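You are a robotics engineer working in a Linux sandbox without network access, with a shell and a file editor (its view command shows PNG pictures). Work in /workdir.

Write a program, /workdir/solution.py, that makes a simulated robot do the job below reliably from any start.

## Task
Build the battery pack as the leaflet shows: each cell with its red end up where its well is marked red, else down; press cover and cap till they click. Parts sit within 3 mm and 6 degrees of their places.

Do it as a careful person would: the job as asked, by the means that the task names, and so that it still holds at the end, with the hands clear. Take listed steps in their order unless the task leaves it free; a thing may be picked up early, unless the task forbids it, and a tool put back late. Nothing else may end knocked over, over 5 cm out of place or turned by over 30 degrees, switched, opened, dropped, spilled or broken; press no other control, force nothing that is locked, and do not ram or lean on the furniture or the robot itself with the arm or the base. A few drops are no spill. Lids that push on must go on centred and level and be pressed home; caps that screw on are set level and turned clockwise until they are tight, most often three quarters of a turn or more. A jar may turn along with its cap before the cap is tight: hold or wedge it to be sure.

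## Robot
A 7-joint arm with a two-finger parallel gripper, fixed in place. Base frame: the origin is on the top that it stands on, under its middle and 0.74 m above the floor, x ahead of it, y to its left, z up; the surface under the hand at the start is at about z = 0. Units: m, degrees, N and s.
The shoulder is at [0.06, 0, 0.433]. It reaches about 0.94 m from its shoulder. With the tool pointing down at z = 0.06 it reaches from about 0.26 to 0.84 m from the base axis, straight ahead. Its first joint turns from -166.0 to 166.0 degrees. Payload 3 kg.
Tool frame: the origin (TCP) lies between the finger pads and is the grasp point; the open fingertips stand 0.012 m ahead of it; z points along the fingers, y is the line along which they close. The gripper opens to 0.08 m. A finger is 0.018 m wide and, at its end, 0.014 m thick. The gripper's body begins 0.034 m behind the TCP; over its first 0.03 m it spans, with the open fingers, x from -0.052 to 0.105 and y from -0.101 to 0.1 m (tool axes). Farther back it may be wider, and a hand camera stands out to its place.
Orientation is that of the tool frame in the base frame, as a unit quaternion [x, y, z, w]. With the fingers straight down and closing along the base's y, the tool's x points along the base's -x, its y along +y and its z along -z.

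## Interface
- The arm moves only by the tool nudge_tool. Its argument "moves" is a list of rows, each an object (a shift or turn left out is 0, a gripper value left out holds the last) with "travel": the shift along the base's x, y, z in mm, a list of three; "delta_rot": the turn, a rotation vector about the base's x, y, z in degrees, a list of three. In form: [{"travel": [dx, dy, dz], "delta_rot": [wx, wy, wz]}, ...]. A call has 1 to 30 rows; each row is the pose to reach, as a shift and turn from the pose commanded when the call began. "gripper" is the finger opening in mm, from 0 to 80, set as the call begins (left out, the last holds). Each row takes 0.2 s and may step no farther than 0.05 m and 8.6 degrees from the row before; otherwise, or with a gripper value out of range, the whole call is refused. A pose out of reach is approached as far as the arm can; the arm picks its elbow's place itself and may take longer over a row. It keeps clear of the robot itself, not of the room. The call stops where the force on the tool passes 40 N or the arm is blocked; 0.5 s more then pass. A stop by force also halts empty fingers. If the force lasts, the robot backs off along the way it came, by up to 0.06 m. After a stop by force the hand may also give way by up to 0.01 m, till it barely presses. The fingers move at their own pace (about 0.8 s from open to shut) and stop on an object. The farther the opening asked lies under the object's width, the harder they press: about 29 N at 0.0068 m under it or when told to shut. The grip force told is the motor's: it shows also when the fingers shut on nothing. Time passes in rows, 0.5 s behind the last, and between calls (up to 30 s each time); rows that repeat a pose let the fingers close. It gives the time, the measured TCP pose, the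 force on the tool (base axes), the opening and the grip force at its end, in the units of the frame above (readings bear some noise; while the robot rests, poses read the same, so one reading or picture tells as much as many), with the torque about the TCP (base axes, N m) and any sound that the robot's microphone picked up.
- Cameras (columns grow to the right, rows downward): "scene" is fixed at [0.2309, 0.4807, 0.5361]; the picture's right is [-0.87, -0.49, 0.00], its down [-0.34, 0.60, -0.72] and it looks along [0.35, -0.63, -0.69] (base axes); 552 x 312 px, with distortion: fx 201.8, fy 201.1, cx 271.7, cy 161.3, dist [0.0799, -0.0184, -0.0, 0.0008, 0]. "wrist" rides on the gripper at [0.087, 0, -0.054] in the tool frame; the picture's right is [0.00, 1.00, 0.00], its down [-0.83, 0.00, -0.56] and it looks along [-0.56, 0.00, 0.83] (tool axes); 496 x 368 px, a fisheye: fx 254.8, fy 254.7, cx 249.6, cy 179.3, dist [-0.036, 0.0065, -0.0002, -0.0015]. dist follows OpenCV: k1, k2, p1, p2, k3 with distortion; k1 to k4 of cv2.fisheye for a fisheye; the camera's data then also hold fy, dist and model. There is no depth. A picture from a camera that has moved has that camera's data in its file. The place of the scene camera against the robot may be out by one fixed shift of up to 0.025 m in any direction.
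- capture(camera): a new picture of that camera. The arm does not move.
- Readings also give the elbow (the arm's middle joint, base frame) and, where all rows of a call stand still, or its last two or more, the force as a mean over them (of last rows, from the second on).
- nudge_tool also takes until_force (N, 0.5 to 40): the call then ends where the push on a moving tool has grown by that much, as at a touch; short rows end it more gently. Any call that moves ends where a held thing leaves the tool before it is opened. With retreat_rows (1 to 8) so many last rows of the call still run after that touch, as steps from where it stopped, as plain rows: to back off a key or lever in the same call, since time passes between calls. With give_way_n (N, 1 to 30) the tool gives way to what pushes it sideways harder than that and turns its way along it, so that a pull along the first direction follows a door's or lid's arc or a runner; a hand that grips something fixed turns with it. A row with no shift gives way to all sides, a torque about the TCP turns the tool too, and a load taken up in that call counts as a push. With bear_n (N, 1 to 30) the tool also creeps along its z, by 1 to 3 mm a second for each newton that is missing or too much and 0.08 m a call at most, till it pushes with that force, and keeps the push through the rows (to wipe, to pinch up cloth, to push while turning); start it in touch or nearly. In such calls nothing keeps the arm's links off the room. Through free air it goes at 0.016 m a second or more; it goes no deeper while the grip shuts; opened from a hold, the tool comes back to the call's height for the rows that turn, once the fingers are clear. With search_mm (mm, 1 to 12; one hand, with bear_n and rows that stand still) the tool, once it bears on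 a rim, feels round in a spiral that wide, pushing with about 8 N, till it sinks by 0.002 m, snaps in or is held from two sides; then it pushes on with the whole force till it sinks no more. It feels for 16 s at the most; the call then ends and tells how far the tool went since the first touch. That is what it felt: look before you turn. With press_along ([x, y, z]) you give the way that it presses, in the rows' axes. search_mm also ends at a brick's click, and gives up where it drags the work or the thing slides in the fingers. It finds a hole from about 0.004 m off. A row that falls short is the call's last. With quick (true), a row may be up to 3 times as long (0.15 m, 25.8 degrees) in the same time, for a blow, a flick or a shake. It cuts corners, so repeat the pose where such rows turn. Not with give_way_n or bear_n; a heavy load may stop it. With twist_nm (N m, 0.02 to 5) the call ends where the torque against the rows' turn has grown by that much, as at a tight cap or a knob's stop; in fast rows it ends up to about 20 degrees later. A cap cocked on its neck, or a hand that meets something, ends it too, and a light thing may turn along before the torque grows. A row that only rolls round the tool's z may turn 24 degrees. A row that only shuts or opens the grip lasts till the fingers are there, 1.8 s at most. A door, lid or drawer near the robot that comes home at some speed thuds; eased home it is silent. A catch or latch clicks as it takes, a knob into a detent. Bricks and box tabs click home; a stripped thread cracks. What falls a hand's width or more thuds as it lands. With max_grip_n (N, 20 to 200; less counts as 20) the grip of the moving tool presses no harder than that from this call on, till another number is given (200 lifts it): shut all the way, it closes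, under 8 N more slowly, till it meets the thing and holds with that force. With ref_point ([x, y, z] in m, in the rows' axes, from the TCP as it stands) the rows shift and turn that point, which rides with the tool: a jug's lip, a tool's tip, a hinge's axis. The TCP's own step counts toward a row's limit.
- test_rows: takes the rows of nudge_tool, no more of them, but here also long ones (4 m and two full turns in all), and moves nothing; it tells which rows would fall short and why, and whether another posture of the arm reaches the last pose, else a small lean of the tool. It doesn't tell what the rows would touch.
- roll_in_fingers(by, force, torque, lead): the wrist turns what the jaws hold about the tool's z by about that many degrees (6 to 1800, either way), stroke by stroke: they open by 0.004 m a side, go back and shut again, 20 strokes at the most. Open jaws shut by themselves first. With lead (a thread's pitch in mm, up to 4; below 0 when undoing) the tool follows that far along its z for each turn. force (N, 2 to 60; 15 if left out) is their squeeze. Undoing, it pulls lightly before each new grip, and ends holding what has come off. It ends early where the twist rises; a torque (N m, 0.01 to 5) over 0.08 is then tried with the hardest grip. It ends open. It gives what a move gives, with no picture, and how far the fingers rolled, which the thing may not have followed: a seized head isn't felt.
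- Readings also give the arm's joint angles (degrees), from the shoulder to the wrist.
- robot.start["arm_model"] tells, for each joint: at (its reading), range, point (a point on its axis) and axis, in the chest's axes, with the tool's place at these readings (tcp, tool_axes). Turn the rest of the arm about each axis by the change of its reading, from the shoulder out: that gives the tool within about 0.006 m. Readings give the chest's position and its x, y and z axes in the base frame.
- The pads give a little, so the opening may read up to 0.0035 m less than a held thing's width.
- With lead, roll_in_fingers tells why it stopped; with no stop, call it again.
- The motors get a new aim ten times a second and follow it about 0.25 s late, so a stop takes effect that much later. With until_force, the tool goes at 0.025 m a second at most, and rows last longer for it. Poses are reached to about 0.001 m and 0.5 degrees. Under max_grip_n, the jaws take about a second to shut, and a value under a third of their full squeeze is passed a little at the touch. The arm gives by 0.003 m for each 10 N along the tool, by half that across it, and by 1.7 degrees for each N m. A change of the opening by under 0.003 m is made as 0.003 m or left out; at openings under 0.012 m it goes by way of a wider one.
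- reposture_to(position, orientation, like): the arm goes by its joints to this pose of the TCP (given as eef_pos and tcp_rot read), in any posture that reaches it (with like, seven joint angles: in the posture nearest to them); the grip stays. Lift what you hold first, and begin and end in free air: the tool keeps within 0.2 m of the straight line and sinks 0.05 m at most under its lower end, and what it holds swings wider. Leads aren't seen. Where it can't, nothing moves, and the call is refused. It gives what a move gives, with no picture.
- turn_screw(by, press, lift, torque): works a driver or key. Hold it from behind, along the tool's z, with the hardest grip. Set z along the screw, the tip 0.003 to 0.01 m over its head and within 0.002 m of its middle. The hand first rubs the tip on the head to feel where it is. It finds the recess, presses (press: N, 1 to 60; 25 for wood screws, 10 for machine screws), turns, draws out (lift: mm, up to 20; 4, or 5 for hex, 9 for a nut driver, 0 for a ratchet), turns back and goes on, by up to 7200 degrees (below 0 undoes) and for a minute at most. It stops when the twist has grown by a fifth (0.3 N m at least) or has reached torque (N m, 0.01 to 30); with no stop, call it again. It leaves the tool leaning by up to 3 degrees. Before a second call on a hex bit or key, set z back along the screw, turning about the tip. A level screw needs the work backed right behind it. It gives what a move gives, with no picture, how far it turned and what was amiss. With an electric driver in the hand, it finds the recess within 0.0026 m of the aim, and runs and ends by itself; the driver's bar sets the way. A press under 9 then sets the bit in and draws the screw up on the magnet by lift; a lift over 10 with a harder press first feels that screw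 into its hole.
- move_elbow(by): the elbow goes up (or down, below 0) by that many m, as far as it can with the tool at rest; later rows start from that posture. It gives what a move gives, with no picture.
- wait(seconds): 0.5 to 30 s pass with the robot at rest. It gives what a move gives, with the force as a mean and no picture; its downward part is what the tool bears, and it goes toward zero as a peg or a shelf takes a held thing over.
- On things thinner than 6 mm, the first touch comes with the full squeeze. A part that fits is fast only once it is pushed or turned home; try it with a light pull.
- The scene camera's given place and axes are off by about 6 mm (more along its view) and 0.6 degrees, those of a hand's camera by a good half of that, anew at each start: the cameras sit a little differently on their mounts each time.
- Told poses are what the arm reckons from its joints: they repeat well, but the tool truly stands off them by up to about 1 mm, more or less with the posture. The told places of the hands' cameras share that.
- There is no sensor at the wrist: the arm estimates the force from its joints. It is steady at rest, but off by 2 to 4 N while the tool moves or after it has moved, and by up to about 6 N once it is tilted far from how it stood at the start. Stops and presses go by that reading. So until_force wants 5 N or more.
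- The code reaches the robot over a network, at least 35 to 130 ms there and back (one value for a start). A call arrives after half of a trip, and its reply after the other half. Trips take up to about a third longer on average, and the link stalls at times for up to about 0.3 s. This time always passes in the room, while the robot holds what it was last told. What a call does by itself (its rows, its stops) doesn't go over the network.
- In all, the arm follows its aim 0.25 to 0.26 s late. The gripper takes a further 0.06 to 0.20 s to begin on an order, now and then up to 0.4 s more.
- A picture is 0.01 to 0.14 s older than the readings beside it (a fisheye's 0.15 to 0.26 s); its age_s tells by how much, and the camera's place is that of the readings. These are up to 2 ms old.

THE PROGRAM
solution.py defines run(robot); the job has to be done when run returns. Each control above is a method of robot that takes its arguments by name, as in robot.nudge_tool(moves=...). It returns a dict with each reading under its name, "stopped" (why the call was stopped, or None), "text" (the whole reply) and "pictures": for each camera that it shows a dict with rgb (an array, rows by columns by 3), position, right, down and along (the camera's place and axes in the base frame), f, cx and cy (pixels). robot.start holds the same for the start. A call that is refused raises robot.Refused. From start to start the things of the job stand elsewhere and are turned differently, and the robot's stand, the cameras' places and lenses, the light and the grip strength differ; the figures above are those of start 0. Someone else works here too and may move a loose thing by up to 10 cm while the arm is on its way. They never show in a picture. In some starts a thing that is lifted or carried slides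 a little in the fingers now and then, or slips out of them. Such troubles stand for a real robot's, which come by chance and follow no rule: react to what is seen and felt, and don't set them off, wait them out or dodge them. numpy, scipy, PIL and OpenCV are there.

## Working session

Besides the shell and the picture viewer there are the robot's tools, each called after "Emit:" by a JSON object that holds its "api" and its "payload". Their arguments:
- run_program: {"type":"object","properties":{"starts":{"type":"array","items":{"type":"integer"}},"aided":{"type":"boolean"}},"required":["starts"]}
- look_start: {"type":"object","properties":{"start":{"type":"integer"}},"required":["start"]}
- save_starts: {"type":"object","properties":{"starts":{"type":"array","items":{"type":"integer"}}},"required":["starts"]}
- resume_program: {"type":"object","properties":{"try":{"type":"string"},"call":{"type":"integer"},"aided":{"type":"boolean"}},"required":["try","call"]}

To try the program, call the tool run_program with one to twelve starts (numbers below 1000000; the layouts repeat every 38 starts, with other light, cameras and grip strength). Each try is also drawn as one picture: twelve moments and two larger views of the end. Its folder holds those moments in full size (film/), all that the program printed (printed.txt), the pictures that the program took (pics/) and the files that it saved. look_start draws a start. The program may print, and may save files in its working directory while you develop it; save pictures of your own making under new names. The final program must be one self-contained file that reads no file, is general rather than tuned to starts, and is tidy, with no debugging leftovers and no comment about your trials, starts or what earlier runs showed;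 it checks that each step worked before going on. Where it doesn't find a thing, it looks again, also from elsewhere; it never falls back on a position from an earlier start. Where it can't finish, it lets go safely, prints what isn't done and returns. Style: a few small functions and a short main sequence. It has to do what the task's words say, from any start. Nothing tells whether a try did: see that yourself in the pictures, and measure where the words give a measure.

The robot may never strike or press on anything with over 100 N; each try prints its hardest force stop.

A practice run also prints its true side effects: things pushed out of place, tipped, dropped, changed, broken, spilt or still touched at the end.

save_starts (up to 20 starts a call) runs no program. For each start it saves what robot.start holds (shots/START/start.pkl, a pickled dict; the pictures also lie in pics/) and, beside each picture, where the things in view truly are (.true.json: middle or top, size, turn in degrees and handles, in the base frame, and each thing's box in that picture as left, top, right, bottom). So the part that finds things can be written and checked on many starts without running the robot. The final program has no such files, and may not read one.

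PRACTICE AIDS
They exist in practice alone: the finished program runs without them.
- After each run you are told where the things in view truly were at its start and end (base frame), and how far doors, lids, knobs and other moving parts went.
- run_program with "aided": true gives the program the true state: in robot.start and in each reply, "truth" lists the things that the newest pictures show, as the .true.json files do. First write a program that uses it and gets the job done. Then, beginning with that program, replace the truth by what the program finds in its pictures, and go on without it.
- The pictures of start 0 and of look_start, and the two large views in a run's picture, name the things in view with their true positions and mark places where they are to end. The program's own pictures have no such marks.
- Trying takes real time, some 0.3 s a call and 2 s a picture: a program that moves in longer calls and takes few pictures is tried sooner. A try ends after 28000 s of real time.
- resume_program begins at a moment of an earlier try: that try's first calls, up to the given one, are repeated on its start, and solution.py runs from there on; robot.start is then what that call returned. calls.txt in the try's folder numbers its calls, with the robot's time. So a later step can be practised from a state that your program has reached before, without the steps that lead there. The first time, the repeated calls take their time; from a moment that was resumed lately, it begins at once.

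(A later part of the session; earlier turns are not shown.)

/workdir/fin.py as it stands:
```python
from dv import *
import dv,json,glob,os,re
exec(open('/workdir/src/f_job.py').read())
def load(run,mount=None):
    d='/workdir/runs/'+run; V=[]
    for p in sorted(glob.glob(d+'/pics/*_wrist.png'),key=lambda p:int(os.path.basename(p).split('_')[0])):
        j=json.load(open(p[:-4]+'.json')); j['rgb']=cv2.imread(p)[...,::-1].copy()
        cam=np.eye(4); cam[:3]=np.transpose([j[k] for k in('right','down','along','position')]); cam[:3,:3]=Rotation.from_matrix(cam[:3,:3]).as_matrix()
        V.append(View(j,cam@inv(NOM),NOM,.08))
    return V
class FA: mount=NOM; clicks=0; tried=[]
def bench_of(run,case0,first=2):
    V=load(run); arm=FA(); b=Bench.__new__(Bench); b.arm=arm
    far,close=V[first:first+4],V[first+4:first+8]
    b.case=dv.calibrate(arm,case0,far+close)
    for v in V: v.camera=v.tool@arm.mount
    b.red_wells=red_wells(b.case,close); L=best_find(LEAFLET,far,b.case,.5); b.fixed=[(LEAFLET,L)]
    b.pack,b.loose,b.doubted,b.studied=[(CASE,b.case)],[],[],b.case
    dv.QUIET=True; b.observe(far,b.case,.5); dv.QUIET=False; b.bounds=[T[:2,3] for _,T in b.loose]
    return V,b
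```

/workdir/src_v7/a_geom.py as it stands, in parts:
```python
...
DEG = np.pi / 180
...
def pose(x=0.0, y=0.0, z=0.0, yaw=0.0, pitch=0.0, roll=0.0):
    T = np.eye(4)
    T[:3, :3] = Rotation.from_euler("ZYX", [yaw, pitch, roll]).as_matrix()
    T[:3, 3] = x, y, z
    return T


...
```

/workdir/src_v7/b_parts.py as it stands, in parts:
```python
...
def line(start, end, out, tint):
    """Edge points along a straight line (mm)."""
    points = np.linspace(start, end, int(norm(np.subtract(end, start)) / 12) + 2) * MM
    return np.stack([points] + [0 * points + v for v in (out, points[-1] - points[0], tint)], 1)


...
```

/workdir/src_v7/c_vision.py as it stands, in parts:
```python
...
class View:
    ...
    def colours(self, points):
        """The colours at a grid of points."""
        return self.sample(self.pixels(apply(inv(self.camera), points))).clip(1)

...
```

View /workdir/v/m.png

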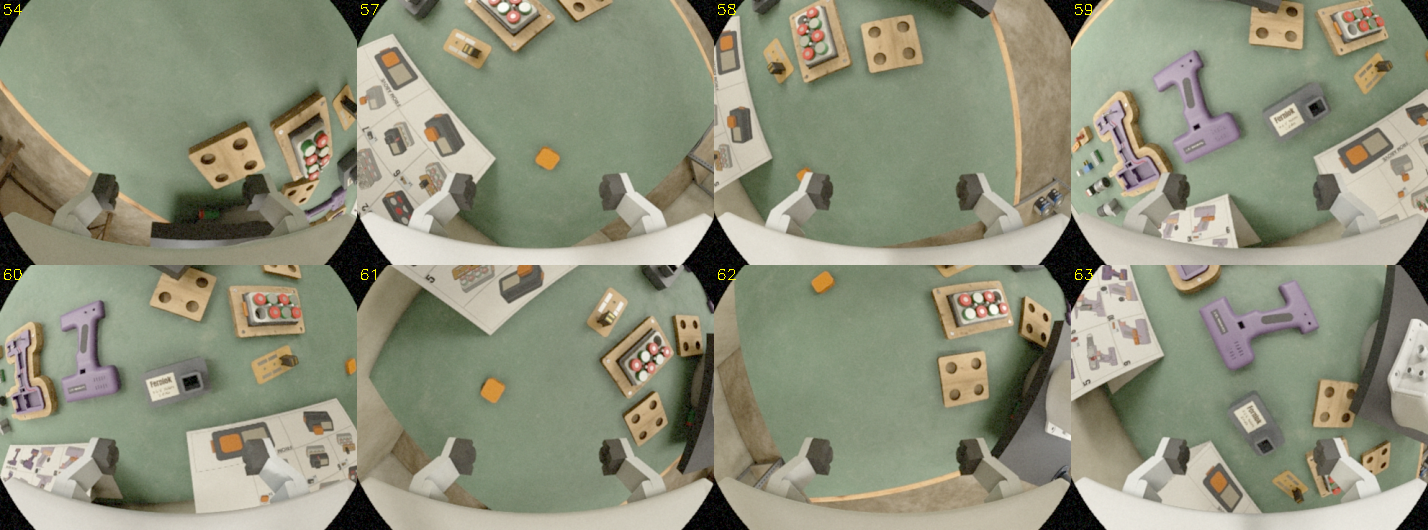

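```bash
cd /workdir && cat > t55.py <<'EOF'
from fin import *
V,b=bench_of('045_start235',pose(.3105,-.042,0,-135*DEG))
EOF
cat > t56.py <<'EOF'
from t55 import *
ims=[]
x,y=np.meshgrid(np.arange(0,.25,.0007),np.arange(.15,-.15,-.0007)); G=np.stack([x,y,0*x+.011],-1)
for k in (54,61,62,65):
    im=(255*(V[k].colours(G).clip(0,255)/255)**.5).astype(np.uint8)[...,::-1].copy(); print(k,V[k].camera[:3,3].round(3))
    cv2.line(im,(int(.148/.0007),0),(int(.148/.0007),400),(0,255,255),1); cv2.line(im,(0,214),(356,214),(0,255,255),1); ims.append(im)
cv2.imwrite('v/m.png',np.hstack(ims))
EOF
python t56.py
```

```text
calib [-0.2, 2.0, -3.7, -0.1, -0.1, -0.2] [310.7, -41.8, 0.0, -135.0, 0.0, 0.0] 0.84
find leaflet [472.4, -202.7, -3.0, -135.0, 0.0, 0.0] 0.86 0.83
54 [0.452 0.202 0.218]
61 [ 0.526 -0.033  0.354]
62 [0.41  0.116 0.355]
65 [ 0.284 -0.378  0.218]
```

View /workdir/v/m.png

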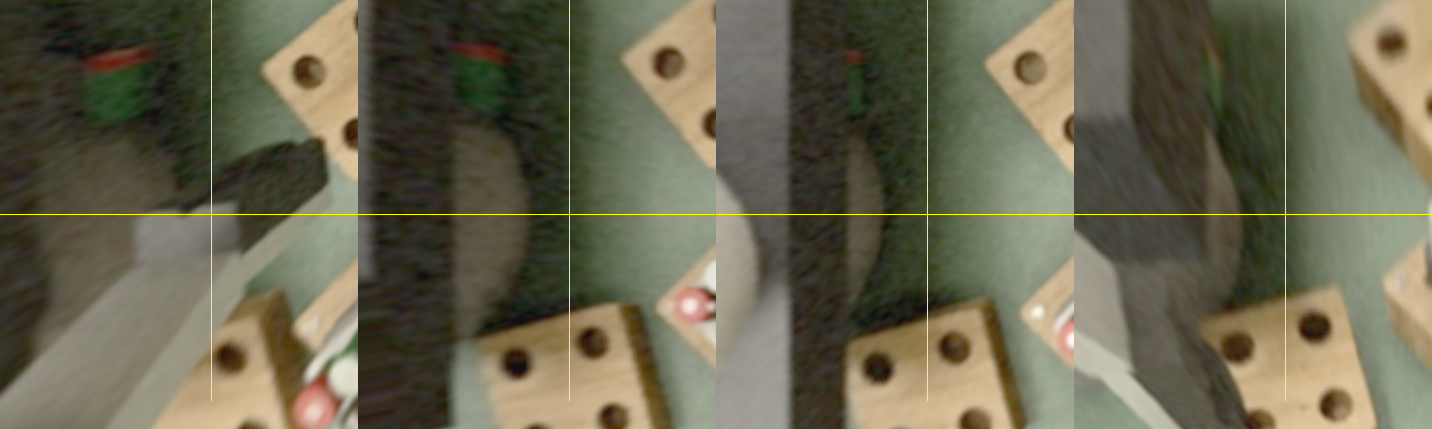

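```bash
cd /workdir && wc -l src/*.py && cat src/e_bench.py
```

```text
   94 src/a_geom.py
  188 src/b_parts.py
  189 src/c_vision.py
  187 src/d_arm.py
   39 src/dev.py
  354 src/e_bench.py
  305 src/f_job.py
  149 src/geom.py
  119 src/proto.py
   23 src/x_dbg.py
   19 src/x_drop.py
   29 src/x_drop2.py
   45 src/x_fall.py
   39 src/x_fit.py
   26 src/x_flip.py
    9 src/x_survey.py
   19 src/x_t.py
 1833 total


# ---------------------------------------------------------------- the bench

def best_find(part, views, centre, reach):
    """The pose of a part that shows plainly in the views, or None."""
    (T, score), = scan(part, views, centre, reach, 1)
    T, match = fit(part, T, views, UPRIGHT, (8, 6, 4, 3, 2, 2))
    note("find", part.name, fmt(T), score, match)  #D
    return pose(*T[:2, 3], 0, numbers(T)[3]) if score * match > 0.25 else None


def find_case(arm):
    """Looks all round for the case, from where the hand is and then from either side."""
    reach, bearing, z, twist = polar(arm.pose)[:4]
    for swing in (0, -0.6, 0.6):
        for turn in (twist, -120 * DEG, 0, 120 * DEG):
            arm.travel(from_polar(min(reach, 0.4) if swing else reach, bearing + swing, max(z, 0.33), turn), 0.33)
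            case = best_find(CASE, [arm.look()], pose(*arm.pose[:2, 3]), 0.45)
            if case is not None:
                return case
    raise Setback("the case was not found")


def survey(arm, case, twist=0.0):
    """Views of the table all round the case."""
    views = []
    for x, y in ((-0.2, 0.1), (-0.2, -0.1), (0.2, -0.1), (0.2, 0.1)):
        reach, bearing = polar(case @ pose(x, y) @ DOWN)[:2]
        spot = np.clip(reach, 0.33, 0.6), np.clip(bearing, -2.5, 2.5), 0.27
        arm.travel(from_polar(*spot, twist - WRIST_MIDDLE, 20 * DEG), 0.27, gripper=80)
        views.append(arm.look())
    return views


def circle(arm, case):
    """Close views of the case from several sides."""
    reach, bearing = polar(case @ DOWN)[:2]
    views = []
    for twist, z, back, pitch in ((90, 0.16, 0, 0), (0, 0.14, -0.02, -15), (-90, 0.11, 0.03, 0), (0, 0.1, 0.03, 0)):
        arm.travel(from_polar(reach, bearing, z, twist * DEG, pitch * DEG) @ pose(-back), 0.1)
        views.append(arm.look())
    return views


def calibrate(arm, case, views):
    """Fits the camera's mount and the case's pose together. Gives the case, with x towards its latch."""
    x, match = adjust(CASE, views, lambda x, view: inv(view.camera @ pose(*x[:6])) @ case @ pose(*x[6:]),
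                      [0.01] * 3 + [0.02] * 3 + [0.02, 0.02, 0, 0.2], (12, 8, 5, 3, 2, 2))
    note("calib", fmt(pose(*x[:6])), fmt(case @ pose(*x[6:])), match)  #D
    if match < 0.5:
        raise Setback("the case could not be measured")
    arm.mount, case = arm.mount @ pose(*x[:6]), case @ pose(*x[6:])
    for view in views:
        view.camera = view.tool @ arm.mount
    latch, solids = line((61, -10, 28), (61, 10, 28), (1, 0, 0), RED)[:, 0], moved(case, CASE.solids)
    return max(CASE.turned(case), key=lambda T: colour_at(apply(T, latch), views, solids) @ RED)


def solids_of(things):
    return [solid for part, T in things for solid in moved(T, part.solids)]


def on_seat(part, T, seat):
    off = inv(seat) @ T
    return norm(off[:3, 3]) < 0.004 and tilt(off) < 3 * DEG and (not part.turns or abs(numbers(off)[3]) < 4 * DEG)


def turned_over(part, T):
    """The pose of a cell or cap that fills the same room as at T, but the other way up."""
    return T @ part.rests[-1]


def hollow_agrees(T, views):
    """Whether the views that face the top of a cap at T show it plain, and those that face its underside don't."""
    votes, face = 0, np.moveaxis(np.mgrid[-16:17, -14:15, 0:1][..., 0], 0, -1) * MM
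    for view in views:
        eye = apply(inv(T), view.camera[:3, 3])
        points = apply(turned_over(CAP, T) if eye[2] > 0 else T, face)
        shade = np.log(view.colours(points)[..., 0] + 10)
        relief = np.median(abs(gaussian_filter(shade, 0.7) - gaussian_filter(shade, 2))) + 0.001
        plain = 0.008 if norm(eye) > 0.17 else 0.013        # close by, the fingers' shadows fall on it
        votes += np.log(plain / relief) * eye[2] / norm(eye) ** 3 * view.shows(points.reshape(-1, 3)).mean() ** 2
    return votes > 0


def colours_agree(part, T, views):
    """How far a cap shows orange and the right face, and a standing cell the right end; from 0 to 1."""
    if part is CAP:
        orange = redness(colour_at(apply(T, lattice(CAP.solids)), views))
        return np.clip((orange - 0.1) / 0.08, 0, 1) * hollow_agrees(T, views)
    if part.turns or tilt(T) > 30 * DEG:
        return 1
    end = apply(T, np.concatenate([disc(0, 0, 43, 7, RED), disc(0, 0, 39, 11, RED)])[:, 0])
    return (redness(colour_at(end, views, moved(T, part.solids))) > 0.12) == (part is RED_CELL)


def sleeve(part, T, views):
    """How plainly the views show a cell's colours, the right way round, at that pose; 1 is just enough."""
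    middle, axis = apply(T, np.array([[0, 0, CELL_HEIGHT / 2]])), T[None, :3, 2] * (1 if part is RED_CELL else -1)
    (right,), (wrong,) = likeness(middle, axis, views), likeness(middle, -axis, views)
    return right * (right > wrong) / (1.2 + 1.2 * sum(view.shows(middle)[0] for view in views))


def red_wells(case, views):
    """The wells that are marked red."""
    solids = moved(case, CASE.solids)
    marks = {well: apply(case, disc(*well, FLOOR / MM, 4, RED)[:, 0]) for well in WELLS}
    wells = [well for well, mark in marks.items() if redness(colour_at(mark, views, solids)) > 0.2]
    if len(wells) != SUPPLY[RED_CELL]:
        raise Setback("the marks of the wells could not be read")
    return wells


class Bench:
    """What is known of the things on the table. A thing is a part and its pose."""

    def __init__(self, arm):
        self.arm = arm
        case = find_case(arm)
        far = survey(arm, case)
        case = best_find(CASE, far, case, 0.15)
        if case is None:
            raise Setback("the case was not found")
        close = circle(arm, case)
        self.case = calibrate(arm, case, far + close)
        self.red_wells = red_wells(self.case, close)
        leaflet = best_find(LEAFLET, far, case, 0.5)
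        self.fixed = [] if leaflet is None else [(LEAFLET, leaflet)]
        self.pack, self.loose = [(CASE, self.case)], []
        self.doubted = []                                   # poses at which a part was sought in vain
        self.studied = case                                 # the spot that was last looked at from close by
        self.observe(far, case, 0.5)
        self.bounds = [T[:2, 3] for _, T in self.loose]     # the table reaches at least this far

    def others(self, part=None, T=None):
        """All things but that part at about T."""
        things = self.fixed + self.pack + self.loose
        return [(kind, at) for kind, at in things if kind is not part or apart(at, T) > 0.015]

    def forget(self, part, T):
        self.loose = [(kind, at) for kind, at in self.loose if kind is not part or apart(at, T) > 0.015]

    def recall(self, part, T):
        """Where the part that was at T has last been seen, if that is close by."""
        for kind, at in self.loose:
            if kind is part and apart(at, T) < 0.012:
                return pose(*(at - T)[:3, 3]) @ T
        raise self.lose(part, T)

    def lose(self, part, T):
        """Notes that a part is not at T after all, and gives the setback."""
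        self.forget(part, T)
        self.doubted.append(T)
        return Setback(f"the {part.name} is not where it was seen")

    def missing(self, part):
        return SUPPLY[part] - sum(kind is part for kind, _ in self.pack + self.loose)

    def cross(self, goal, **options):
        """Takes the hand, with what it holds, over everything to a pose above the goal."""
        arm = self.arm
        points = lattice(WRIST + HAND + fingers(0.08) + arm.front, 0.02)
        top = lattice(solids_of(self.pack + self.loose), 1)[:, 2].max()
        height = top + 0.015 + max(T[2, 3] - apply(T, points)[:, 2].min() for T in (arm.aim, goal))
        for height in height + np.arange(0, 0.15, 0.02):
            way = arm.path(crossing(arm.aim, goal, height))
            if min(gap(apply(at_least(T, height), points), solids_of(self.fixed)) for T in way) > 0.008:
                break
        arm.travel(at_least(goal, height), height, **options)

    def clear_spots(self, part):
        """Poses in which a part could stand or rest on the table with room around it."""
        def room(spot):
            return gap(apply(spot, np.array([[0, 0, 0.02], [0, 0, 0.08]])), solids) - abs(polar(spot)[0] - 0.48) / 4

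        solids, centre = BASE + solids_of(self.others()), self.case[:2, 3]
        spots = [pose(*(centre + share * (end - centre))) for end in self.bounds for share in (0.5, 0.65, 0.8, 0.95)]
        poses = [T @ pose(yaw=yaw * DEG) @ rest
                 for T in sorted(spots, key=room)[-4:] for yaw in range(0, 360, 30) for rest in [pose()] + part.rests]
        return [T for T in poses if gap(apply(T, lattice(part.solids)), solids) > 0.005] or poses

    def settled(self, part, T):
        """The pose of a part that stands at about T on the table or in a hole; None if it can't be standing there."""
        floor = 0
        for kind, at in self.others():
            if kind.floor is not None and not part.turns:
                if gap(np.array([[*T[:2, 3], at[2, 3] + 0.01]]), moved(at, kind.solids)) < 0:
                    floor = at[2, 3] + kind.floor
        return pose(*T[:2, 3], floor, numbers(T)[3]) if tilt(T) < 4 * DEG and T[2, 3] < floor + 0.005 else None

    def measure(self, part, T, views, spans=(6, 4, 3, 2, 2), loosely=False):
        """Fits a part near a pose. Gives its pose and match, which is 0 if its colours are wrong."""
        stands = [(kind, at) for kind, at in self.loose if kind is STAND and part is not STAND]
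        others, standing = solids_of(stands + self.fixed + self.pack), self.settled(part, T)
        start = T if standing is None else standing
        T, match = fit(part, start, views, FREE if loosely else LEVEL, spans, others)
        return T, match * colours_agree(part, T, views)

    def vacant(self, part, T, room=0.0):
        """Whether a part could be at T: where nothing else is, as a cell in a hole, or slipped over the pack."""
        def nested(holder, cell, at):
            return holder.floor is not None and not cell.turns and tilt(at) < 60 * DEG

        things = self.loose + (self.pack[:1] if part.turns and T[2, 3] > RIM - 0.004 else self.pack)
        things += [(kind, raised(at, -0.012)) for kind, at in self.fixed]
        things = [(kind, at) for kind, at in things if not nested(kind, part, T) and not nested(part, kind, at)]
        return gap(lattice(moved(T, part.solids)), solids_of(things) + [TABLE]) > room

    def borne(self, part, T):
        """Whether there is something right under a part at T."""
        points = lattice(moved(raised(T, -0.008), part.solids), 0.005)
        return gap(points, solids_of(self.pack + self.loose) + [TABLE]) < 0

    def admit(self, part, T, match, least=0.5):
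        """Lists a loose part if it shows plainly and could be there."""
        odd = self.settled(part, T) is None
        if match > least - 0.1 * odd and self.vacant(part, T, -0.002 * odd) and self.borne(part, T):
            self.loose.append((part, T))
            note("  seen", part.name, fmt(T), match)  #D

    def observe(self, views, centre, reach):
        """Brings the loose things up to date, as far as the views show them within reach of centre."""
        for part, count in SUPPLY.items():
            if sum(kind is part for kind, _ in self.pack) >= count:
                continue
            shown = [T for kind, T in self.loose if kind is part and apart(T, centre) < reach
                     and any(view.shows(apply(T, lattice(part.solids, 1))).mean() > 0.6 for view in views)]
            for T in shown:
                self.forget(part, T)
            scanned = scan(part, views, pose(*centre[:2, 3]), reach, 3 * count)
            guesses = shown + [T for T, score in scanned if score > 0.4]
            if part is CAP:
                guesses += [T @ pose(yaw=np.pi / 2) for T in guesses]
                guesses += [turned_over(CAP, T) for T in guesses]
            for T, match in sorted((self.measure(part, T, views) for T in guesses), key=lambda found: -found[1]):
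                self.admit(part, T, match)

    def grope(self, part, T, views):
        """Fits a part that may be tilted any way, from a rough pose and from others near it.

        Gives the best pose, its match, and how convincing it is (1 is just enough): less so where it was missed."""
        (best, match), middle = self.measure(part, T, views, (4, 3, 2, 2), True), part.solids[0][0]
        for _ in range(12):
            nudge = middle @ pose(*RANDOM.normal(0, [0.002] * 3 + [8 * DEG] * 3)) @ inv(middle)
            found = self.measure(part, (best if match > 0.3 else T) @ nudge, views, (10, 8, 6, 4, 3, 2, 2), True)
            best, match = max((best, match), found, key=lambda found: found[1])
        misses, standing = sum(apart(best, at) < 0.015 for at in self.doubted), self.settled(part, best)
        points, screens = lattice(moved(best, part.solids)), solids_of(self.fixed)
        in_sight = np.mean(sorted(view.shows(points, screens).mean() for view in views)[-2:]) > 0.6
        if part in CELLS:
            merit = sleeve(part, best, views) * (match > 0.5)
        else:
            merit = in_sight * match / (0.58 if part is CAP else 0.47)
        return best if standing is None else standing, match, merit / (1 + 0.15 * misses)

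    def search(self, views, centre, reach, hints=()):
        """Observes, and seeks what is then missing: in the wells, on top of other things, tilted or lying."""
        self.observe(views, centre, reach)
        for part, well in itertools.product(CELLS, WELLS):
            if SPACER in dict(self.pack) and sum(map(self.missing, CELLS)) > 0:
                seat = self.seat(SPACER, pose(*np.array(well) * MM))
                self.admit(part, *self.measure(part, seat, views, (3, 2, 2)), least=0.42)
        for part in [part for part in SUPPLY if part.grasps and self.missing(part) > 0]:
            heights = np.arange(0, 0.07 if part in CELLS else 0.11, 0.015)
            scans = [scan(part, views, pose(*centre[:2, 3], z), reach, 5) for z in heights]
            guesses = [T for T, _ in sorted(itertools.chain(*scans), key=lambda guess: -guess[1])]
            guesses = [T for T in guesses if self.vacant(part, T, -0.004)][:8]
            if part in CELLS:
                guesses += scan_cell(part, views, centre, reach, 6, solids_of(self.others()))
            else:
                guesses += [T for rest in part.rests for T, _ in scan(part, views, pose(*centre[:2, 3]), reach, 4, rest)
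                            if self.vacant(part, T, -0.008)]
            guesses += [T for kind, T in hints if kind is part]
            if part is CAP:
                guesses += [turned_over(CAP, T) for T in guesses]
            finds = [self.grope(part, T, views) for T in guesses]
            for T, match, merit in sorted(finds, key=lambda find: -find[1] * find[2]):
                note("   cand", part.name, fmt(T), match, merit) if merit > 0.7 else 0  #D
                if merit > 1 and self.missing(part) > 0:
                    self.admit(part, T, match)
        self.relabel()
        self.check_board(views)

    def check_board(self, views):
        """Strikes the link board from the pack if it has been knocked off before the cover was on."""
        (part, T), solids = self.pack[-1], solids_of(self.loose)
        clear = [view for view in views if view.shows(apply(T, lattice(part.solids)), solids).mean() > 0.8]
        if part is BOARD and clear and not self.missing(COVER):
            note("  board check", fit(BOARD, T, clear, LEVEL / 100, (3, 2, 2))[1])  #D
            if fit(BOARD, T, clear, LEVEL / 100, (3, 2, 2))[1] < 0.35:
                self.pack.pop()

    def relabel(self):
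        """Takes a cell too many of one kind, while one of the other kind is missing, for that one on its head."""
        for part, other in itertools.permutations(CELLS):
            if self.missing(part) > 0 > self.missing(other):
                T = max((T for kind, T in self.loose if kind is other), key=lambda T: abs(T[2, 3] - STAND.floor))
                self.forget(other, T)
                self.loose.append((part, turned_over(part, T)))
                note("  relabelled", part.name, fmt(T))  #D

    def look_around(self, spot, hints=()):
        """Searches the table round a spot, from three sides."""
        reach, bearing = polar(spot)[:2]
        views = []
        for twist in (-110, 0, 110):
            self.cross(from_polar(np.clip(reach, 0.36, 0.7), bearing, 0.16, twist * DEG), gripper=80)
            views.append(self.arm.look())
        self.search(views, spot, 0.2, hints)
        self.studied = spot

    def find(self, part):
        """A loose part of that kind: a fallen one if there is one, else the nearest.

        Surveys the table if none is known, and looks again from close by at one that has been seen fallen from afar."""
        def best():
            return min((T for kind, T in self.loose if kind is part),
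                       key=lambda T: apart(T, self.case) - tilt(T) - 20 * max(0, T[2, 3] - STAND.floor))

        for twist in (0, -90 * DEG):
            if part not in dict(self.loose):
                self.search(survey(self.arm, self.case, twist), self.case, 0.55)
        if part not in dict(self.loose):
            raise Setback(f"no {part.name} was found")
        T = best()
        if self.settled(part, T) is None and apart(T, self.studied) > 0.08:
            self.forget(part, T)
            self.look_around(T, [(part, T)])
            if self.missing(part) > 0:
                self.loose.append((part, T))
        return best()

    def seat(self, guide, offset):
        return dict(self.pack)[guide] @ offset

    def filled(self, part, seat):
        """Whether the seat is filled. A loose part that sits on it, and has clicked if it must, joins the pack."""
        for kind, T in self.loose:
            T = min(kind.turned(T), key=lambda turned: norm(turned - seat))
            if kind is part and on_seat(part, T, seat) and self.arm.clicks >= part.clicks:
                self.forget(part, T)
                self.pack.append((part, pose(*T[:2, 3], seat[2, 3], numbers(T)[3])))
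                self.arm.clicks, self.arm.tried = 0, []
        return any(kind is part and apart(T, seat) < 0.01 for kind, T in self.pack)

    def track(self, guide, view, solids=()):
        """Measures a part of the pack anew."""
        index = [part for part, _ in self.pack].index(guide)
        others = solids_of(self.pack[:index] + self.pack[index + 1:]) + list(solids)
        T, match = fit(guide, self.pack[index][1], [view], LEVEL / 100, (3, 2, 2), others)
        note("  track", guide.name, fmt(inv(self.case) @ T)[:4], match)  #D
        if match > 0.5:
            self.pack[index] = guide, T
```

```bash
cd /workdir && cat src/f_job.py
```

```text
# ---------------------------------------------------------------- taking a part

FALLEN = 35 * DEG           # a part that tilts more is stood up on the table before it is put in
HAND_POINTS = np.r_[lattice(HAND, 0.012), lattice(WRIST, 0.04)]


def strain(tool, opening, solids):
    """How much a tool pose is to be avoided: for want of room, for its lean, or for nearing the joints' limits."""
    lean = tilt(tool @ DOWN)
    if lean > 65 * DEG:
        return np.inf
    solids = [(middle, half) for middle, half in solids if apart(middle, tool) < 0.16 + 0.2 * lean + norm(half)]
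    body, tips = (gap(apply(tool, points), solids) for points in (HAND_POINTS, lattice(fingers(opening), 0.004)))
    bearing, twist = polar(tool)[[1, 3]]
    elbow = slack(at_least(raised(tool, 0.05), 0.13))[0]
    wrist = slack(tool)[1] - max(0, tool[:2, 2] @ [np.cos(bearing), np.sin(bearing)])
    return (4 * max(0, 1 - body / 0.012) ** 2 + 4 * max(0, 1 - tips / 0.0025) ** 2 + lean / (20 * DEG)
            + 0.2 * abs(twist) + (twist / (140 * DEG)) ** 16
            + min(0, elbow / 0.018) ** 2 + max(0, 2.5 - wrist / (5 * DEG)) ** 2)


def shaded(arm, part, T, tool):
    """The share of a part that the plinth hides from the hand's camera."""
    return hidden(apply(T, lattice(part.solids, 1)), (tool @ arm.mount)[:3, 3], PLINTH).mean()


def detours(seats, strains):
    """What it will still take to stand a part up from each seat, given the strain of each grasp at each."""
    tilts = np.array([tilt(seat) for seat in seats])
    cost = np.where(tilts < FALLEN, tilts / (10 * DEG), 60)
    for _ in range(2):
        cost = np.minimum(cost, 6 + (strains + (strains + cost).min(1)[:, None]).min(0))
    return cost


def plan(arm, bench, part, T, seats):
    """The easiest way to take a part from T to one of some seats: the grasp, T turned to suit it, and the seat.

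    Gives None if the hand can't get at the part."""
    def taking(at, grasp):
        tool = at @ grasp.tool
        return (grasp.cost + strain(tool, grasp.width + 0.016, solids) + 4 * shaded(arm, part, at, raised(tool, 0.022))
                + 1.5 * sum(norm(tool - tried) < 0.05 for tried in arm.tried))

    solids, starts = [TABLE] + BASE + solids_of(bench.others(part, T)), part.turned(T)
    grasps, room = (part.tumbling or part.grasps, 0.016) if tilt(T) > FALLEN else (part.grasps, 0.004)
    take = np.array([[taking(start, grasp) for start in starts] for grasp in grasps])
    put = np.array([[strain(seat @ grasp.tool, grasp.width + room, solids) for seat in seats] for grasp in grasps])
    take[take > 18 - 4 * sum(apart(T, tried) < 0.035 for tried in arm.tried)] = np.inf
    detour = detours(seats, put)
    ninf = np.isinf(take).sum(), np.isinf(put).sum()  #D
    arm.unwind()
    while (costs := take.min(1)[:, None] + put).min() < 25:
        best, seat = np.unravel_index(np.where(costs < 25, costs + detour, np.inf).argmin(), costs.shape)
        grasp, start = grasps[best], take[best].argmin()
        if not arm.reaches(starts[start] @ grasp.tool, 0.15):
            take[best, start] = np.inf
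        elif not arm.reaches(seats[seat] @ grasp.tool, 0.17):
            put[best, seat] = np.inf
        else:
            note("  plan", part.name, fmt(starts[start]), "grasp", fmt(grasp.tool @ DOWN), "cost", take[best, start], put[best, seat], "unreached", np.isinf(take).sum() - ninf[0], np.isinf(put).sum() - ninf[1], "twists", np.round([polar(P @ grasp.tool)[3] / DEG for P in (starts[start], seats[seat])]))  #D
            return grasp, starts[start], seats[seat]
    return None


def draw_out(arm, bench, part, T):
    """Draws a part into the open, with the shut fingers bearing lightly on its top."""
    def room(way):
        worst = min(gap(points + share * way, solids) for share in (0.1, 0.3, 0.6))
        return gap(points + way, solids) + 5 * min(worst, 0) - abs(polar(pose(*crest + way))[0] - 0.48) / 5

    def trouble(tool):
        return max(strain(at, 0, solids + [TABLE]) for at in (tool, pose(*way) @ tool))

    points, solids = lattice(moved(T, part.solids), 0.005), BASE + solids_of(bench.others(part, T))
    crest = points[points[:, 2] > points[:, 2].max() - 0.004].mean(0)
    way = max((0.06 * pose(yaw=yaw * DEG)[:3, 0] for yaw in range(0, 360, 15)), key=room)
    tools = [pose(*crest, yaw * DEG, lean * DEG) @ DOWN @ pose(z=-0.014)
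             for yaw in range(0, 360, 15) for lean in (0, 15, -15, 30, -30, 45)]
    tool = next((tool for tool in sorted(tools, key=trouble)[:12] if arm.reaches(tool, 0.15)), None)
    note("  draw", part.name, fmt(T), (way / MM).round(), tool is not None and (fmt(tool @ DOWN), trouble(tool)))  #D
    if tool is not None and trouble(tool) < 40:
        bench.cross(raised(tool, 0.03), gripper=0)
        arm.move(raised(tool, 0.012), until_force=10)
        arm.attempt(raised(tool, -0.012), until_force=5)
        arm.attempt(*(pose(*way * step / 12) @ arm.aim for step in range(1, 13)), bear_n=5, press_along=[0, 0, -1])


def approach(arm, bench, part, T, grasp):
    """Brings the open hand close over a part, and sees that it is still there, with room round it. Gives its pose."""
    def crowding():
        return strain(T @ grasp.tool, grasp.width + 0.016, solids_of(bench.others(part, T)))

    def short(by):
        """The hand comes straight down, but along the fingers where the part overhangs the place of the grip."""
        return T @ grasp.tool @ pose(z=-by) if part is COVER and tilt(T) > FALLEN else raised(T @ grasp.tool, by)

    planned = crowding()
    bench.cross(short(0.08), gripper=min(80, grasp.width / MM + 18))
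    bench.observe([arm.look()], T, 0.16)
    T = bench.recall(part, T)
    if crowding() > planned + 3:
        raise Setback(f"something is in the way of the {part.name}")
    arm.move(short(0.06), short(0.022), until_force=10)
    if shaded(arm, part, T, arm.pose) > 0.6:
        return T
    seen, match = bench.measure(part, T, [arm.look()])
    note("  near", fmt(seen), match)  #D
    if match < 0.4 or apart(seen, T) > 0.005:
        raise bench.lose(part, T)
    return seen


def pick(arm, bench, part, T, grasp):
    """Grips a part, and measures how it lies in the fingers."""
    arm.tried.append(T @ grasp.tool)
    T = approach(arm, bench, part, T, grasp)
    tool = T @ grasp.tool
    if not arm.attempt(tool, tool, until_force=8) and arm.pose[2, 3] > tool[2, 3] + 0.003:
        raise Setback(f"the hand met something over the {part.name}")
    arm.grip(0)
    if abs(arm.opening - grasp.width) > 0.004:
        arm.grip(max(arm.opening, grasp.width) + 0.012)
        raise bench.lose(part, T)
    seen, match = bench.measure(part, T, [arm.look()], (4, 3, 2, 2))
    note("  gripped", fmt(inv(grasp.tool) @ inv(seen) @ arm.pose), match)  #D
    bench.forget(part, T)
    arm.load, arm.held = part, inv(arm.pose) @ (seen if match > 0.4 else T)


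def check_hold(arm, bench):
    """Sees whether the held part has slid or turned between the pads, and notes how it lies now. Gives the view."""
    def refit(leeway, spans, doubt):
        x, match = adjust(arm.load, [view], lambda x, _: inv(arm.mount) @ pose(*x) @ arm.held, leeway, spans, pack)
        note("  in hand", fmt(pose(*x)), match) if doubt else 0  #D
        return match - doubt, pose(*x) @ arm.held if doubt else arm.held

    view, pack, wide = arm.look(), solids_of(bench.pack), (16, 12, 8, 6, 4, 3, 2, 2)
    held = arm.held  #D
    _, arm.held = max(refit([2e-5, 5e-4, 2e-5, 0, 5e-4], (2, 2), 0), refit([0.01, 5e-4, 0.01, 0, 0.2], wide, 0.15),
                      refit([0.01, 5e-4, 0.01, 0.02, 0.2, 0.05], wide, 0.25), key=lambda found: found[0])
    note("  SLID", fmt(arm.held @ inv(held)), _) if held is not arm.held else 0  #D
    return view


# ---------------------------------------------------------------- placing a part

def set_down(arm, bench, spot):
    """Puts the held part on the table."""
    bench.cross(spot @ inv(arm.held))
    check_hold(arm, bench)
    arm.move(raised(spot @ inv(arm.held), 0.008), until_force=10)
    arm.attempt(raised(arm.aim, -0.02), until_force=6)
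    part = arm.load
    arm.release()
    bench.loose.append((part, spot))
    bench.studied = spot
    bench.observe([arm.look()], spot, 0.1)


def enter(arm, bench, seat):
    """Feels for the way in by light touches, each at the shift and turn that are likeliest after the misses so far."""
    part, length = arm.load, arm.load.solids[0][1][0] if arm.load.turns else 0
    spots = np.mgrid[-3:3.1:0.25, -3:3.1:0.25, -1.2:1.3:0.4].reshape(3, -1).T * [MM, MM, DEG]
    off = norm(spots[:, :2] @ arm.pose[:2, :3] / [1.4 * MM, MM, 1.4 * MM], axis=1)     # the pads centre the part
    prior = odds = np.exp(-(spots[:, 2] / (0.5 * DEG)) ** 2) / (1 + off ** 2) ** 2
    for touch in range(1, 41):
        held, (x, y, yaw) = arm.held, spots[odds.argmax()]
        goal = pose(x, y, part.entry) @ seat @ pose(yaw=yaw) @ inv(held)
        arm.home_in(raised(goal, 0.0025))
        sank = arm.attempt(raised(goal, -0.005), until_force=6) or arm.pose[2, 3] < goal[2, 3] - 0.003
        shift, turn = (arm.pose @ held - seat)[:2, 3], numbers(inv(seat) @ arm.pose @ held)[3]
        note("  peck", (spots[odds.argmax()] / [MM, MM, DEG]).round(1), ((arm.pose @ held - seat)[:3, 3] / MM).round(1), turn / DEG, sank)  #D
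        if arm.pose[2, 3] > goal[2, 3] + 0.003:
            break
        misfit = np.hypot(norm(spots[:, :2] - shift, axis=1), length * (spots[:, 2] - turn))
        odds = odds * (1 - 0.9 * np.exp(-(misfit / (0.8 * MM)) ** 4))
        if (sank and part.turns) or touch % 5 == 0:
            check_hold(arm, bench)
        if sank and length * tilt(arm.pose @ arm.held) < 2 * MM:
            return
        if sank or arm.held is not held:
            odds = prior
            arm.move(raised(arm.aim, 0.012))
    raise Setback(f"the {part.name} did not go in")


def press(arm, clicks):
    """Pushes straight down until there has been a click more than that."""
    for force in (12, 20, 30, 30):
        if arm.clicks == clicks:
            arm.attempt(*[arm.aim] * 8, bear_n=force, press_along=[0, 0, -1])
    if arm.clicks == clicks:
        raise Setback(f"the {arm.load.name} did not click")


def insert(arm, bench, guide, offset):
    """Lowers the held part onto its seat, at an offset from a part of the pack, and sees where it is then."""
    part, clicks = arm.load, arm.clicks
    bench.cross(bench.seat(guide, offset) @ inv(arm.held))
    view = check_hold(arm, bench)
    bench.track(guide, view, moved(view.tool @ arm.held, part.solids))
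    seat = bench.seat(guide, offset)
    arm.move(raised(seat @ inv(arm.held), part.entry + 0.007), until_force=10)
    enter(arm, bench, seat)
    arm.attempt(raised(arm.aim, (seat @ inv(arm.held) - arm.aim)[2, 3] + part.drop - MM), until_force=6)
    note("  lowered", fmt(inv(seat) @ arm.pose @ arm.held))  #D
    if part.clicks:
        press(arm, clicks)
    arm.release()
    view = arm.look()
    T, match = bench.measure(part, seat, [view], loosely=part.turns > 0)
    note("  seated", fmt(inv(seat) @ T), match)  #D
    seen = match > 0.4 and on_seat(part, T, seat)
    if not seen and not part.clicks:
        raise Setback(f"the {part.name} is not in its place")
    bench.loose.append((part, T if seen else seat))
    bench.track(guide, view, moved(seat, part.solids))


# ---------------------------------------------------------------- the job

def put_aside(arm, bench):
    """Lifts the hand, and sets down what it holds: on a clear spot or, if it can't get to one, right below."""
    arm.attempt(raised(arm.aim, 0.04))
    if arm.load:
        solids = [TABLE] + BASE + solids_of(bench.others())
        with contextlib.suppress(Setback):
            set_down(arm, bench, min(bench.clear_spots(arm.load), key=lambda spot:
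                                     strain(spot @ inv(arm.held), arm.opening, solids) + tilt(spot) / (10 * DEG)))
    if arm.load:
        arm.attempt(raised(arm.aim, -arm.aim[2, 3]), until_force=6)
        arm.release()


def advance(arm, bench, part, guide, offset):
    """Takes a part of that kind a step nearer to its seat: one that fell over is righted, all else is put in."""
    T, over = bench.find(part), pose(z=part.drop)
    fallen = tilt(T) > FALLEN
    seats = bench.clear_spots(part) if fallen else part.turned(bench.seat(guide, over @ offset))
    way = plan(arm, bench, part, T, seats)
    if way is None:
        draw_out(arm, bench, part, T)
        raise Setback(f"the hand could not get at the {part.name}")
    grasp, T, seat = way
    pick(arm, bench, part, T, grasp)
    if fallen:
        set_down(arm, bench, seat)
    else:
        insert(arm, bench, guide, inv(bench.seat(guide, over)) @ seat)


def next_step(bench):
    """The leaflet's first open step: a kind of part, the part that guides it, and its seat as seen from that part."""
    wells = {RED_CELL: bench.red_wells, WHITE_CELL: [well for well in WELLS if well not in bench.red_wells]}
    steps = [(SPACER, CASE, [pose(z=FLOOR)]),
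             *((cell, SPACER, [pose(x * MM, y * MM) for x, y in wells[cell]]) for cell in CELLS),
             (BOARD, SPACER, [pose(z=CELL_HEIGHT)]),
             (COVER, SPACER, [pose(z=RIM - FLOOR)]),
             (CAP, COVER, [pose(0.026, 0, 0.0605)])]
    for part, guide, offsets in steps:
        empty = [offset for offset in offsets if not bench.filled(part, bench.seat(guide, offset))]
        if empty:
            return part, guide, empty[0]
    return None


def build(arm, bench):
    """Fills the seats in their order. After a setback, it puts aside what it holds, looks again and goes on."""
    trouble, setbacks = None, 0
    for _ in range(100):
        try:
            if trouble is not None:
                put_aside(arm, bench)
                bench.look_around(trouble)
                trouble = None
            step = next_step(bench)
            if step is None:
                return
            note("==", step[0].name, fmt(step[2])[:3])  #D
            advance(arm, bench, *step)
            setbacks = 0
        except Setback as setback:
            note("SETBACK", setback, fmt(arm.pose))  #D
            trouble, setbacks = arm.pose if trouble is None else trouble, setbacks + 1
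            if setbacks > 9:
                raise
            print(f"Trying again, as {setback}.")
    raise Setback("there were too many setbacks")


def run(robot):
    arm, bench = Arm(robot), None
    try:
        bench = Bench(arm)
        build(arm, bench)
        print("The battery pack is built.")
    except Setback as setback:
        built = [part for part, _ in bench.pack] if bench else []
        left = [part.name for part, count in SUPPLY.items() if part.grasps and built.count(part) < count]
        print(f"Stopped, as {setback}. Still to be put in: {', '.join(left)}.")
        with contextlib.suppress(Setback):
            put_aside(arm, bench)
    with contextlib.suppress(Setback):
        arm.move(at_least(arm.aim, 0.22))
```

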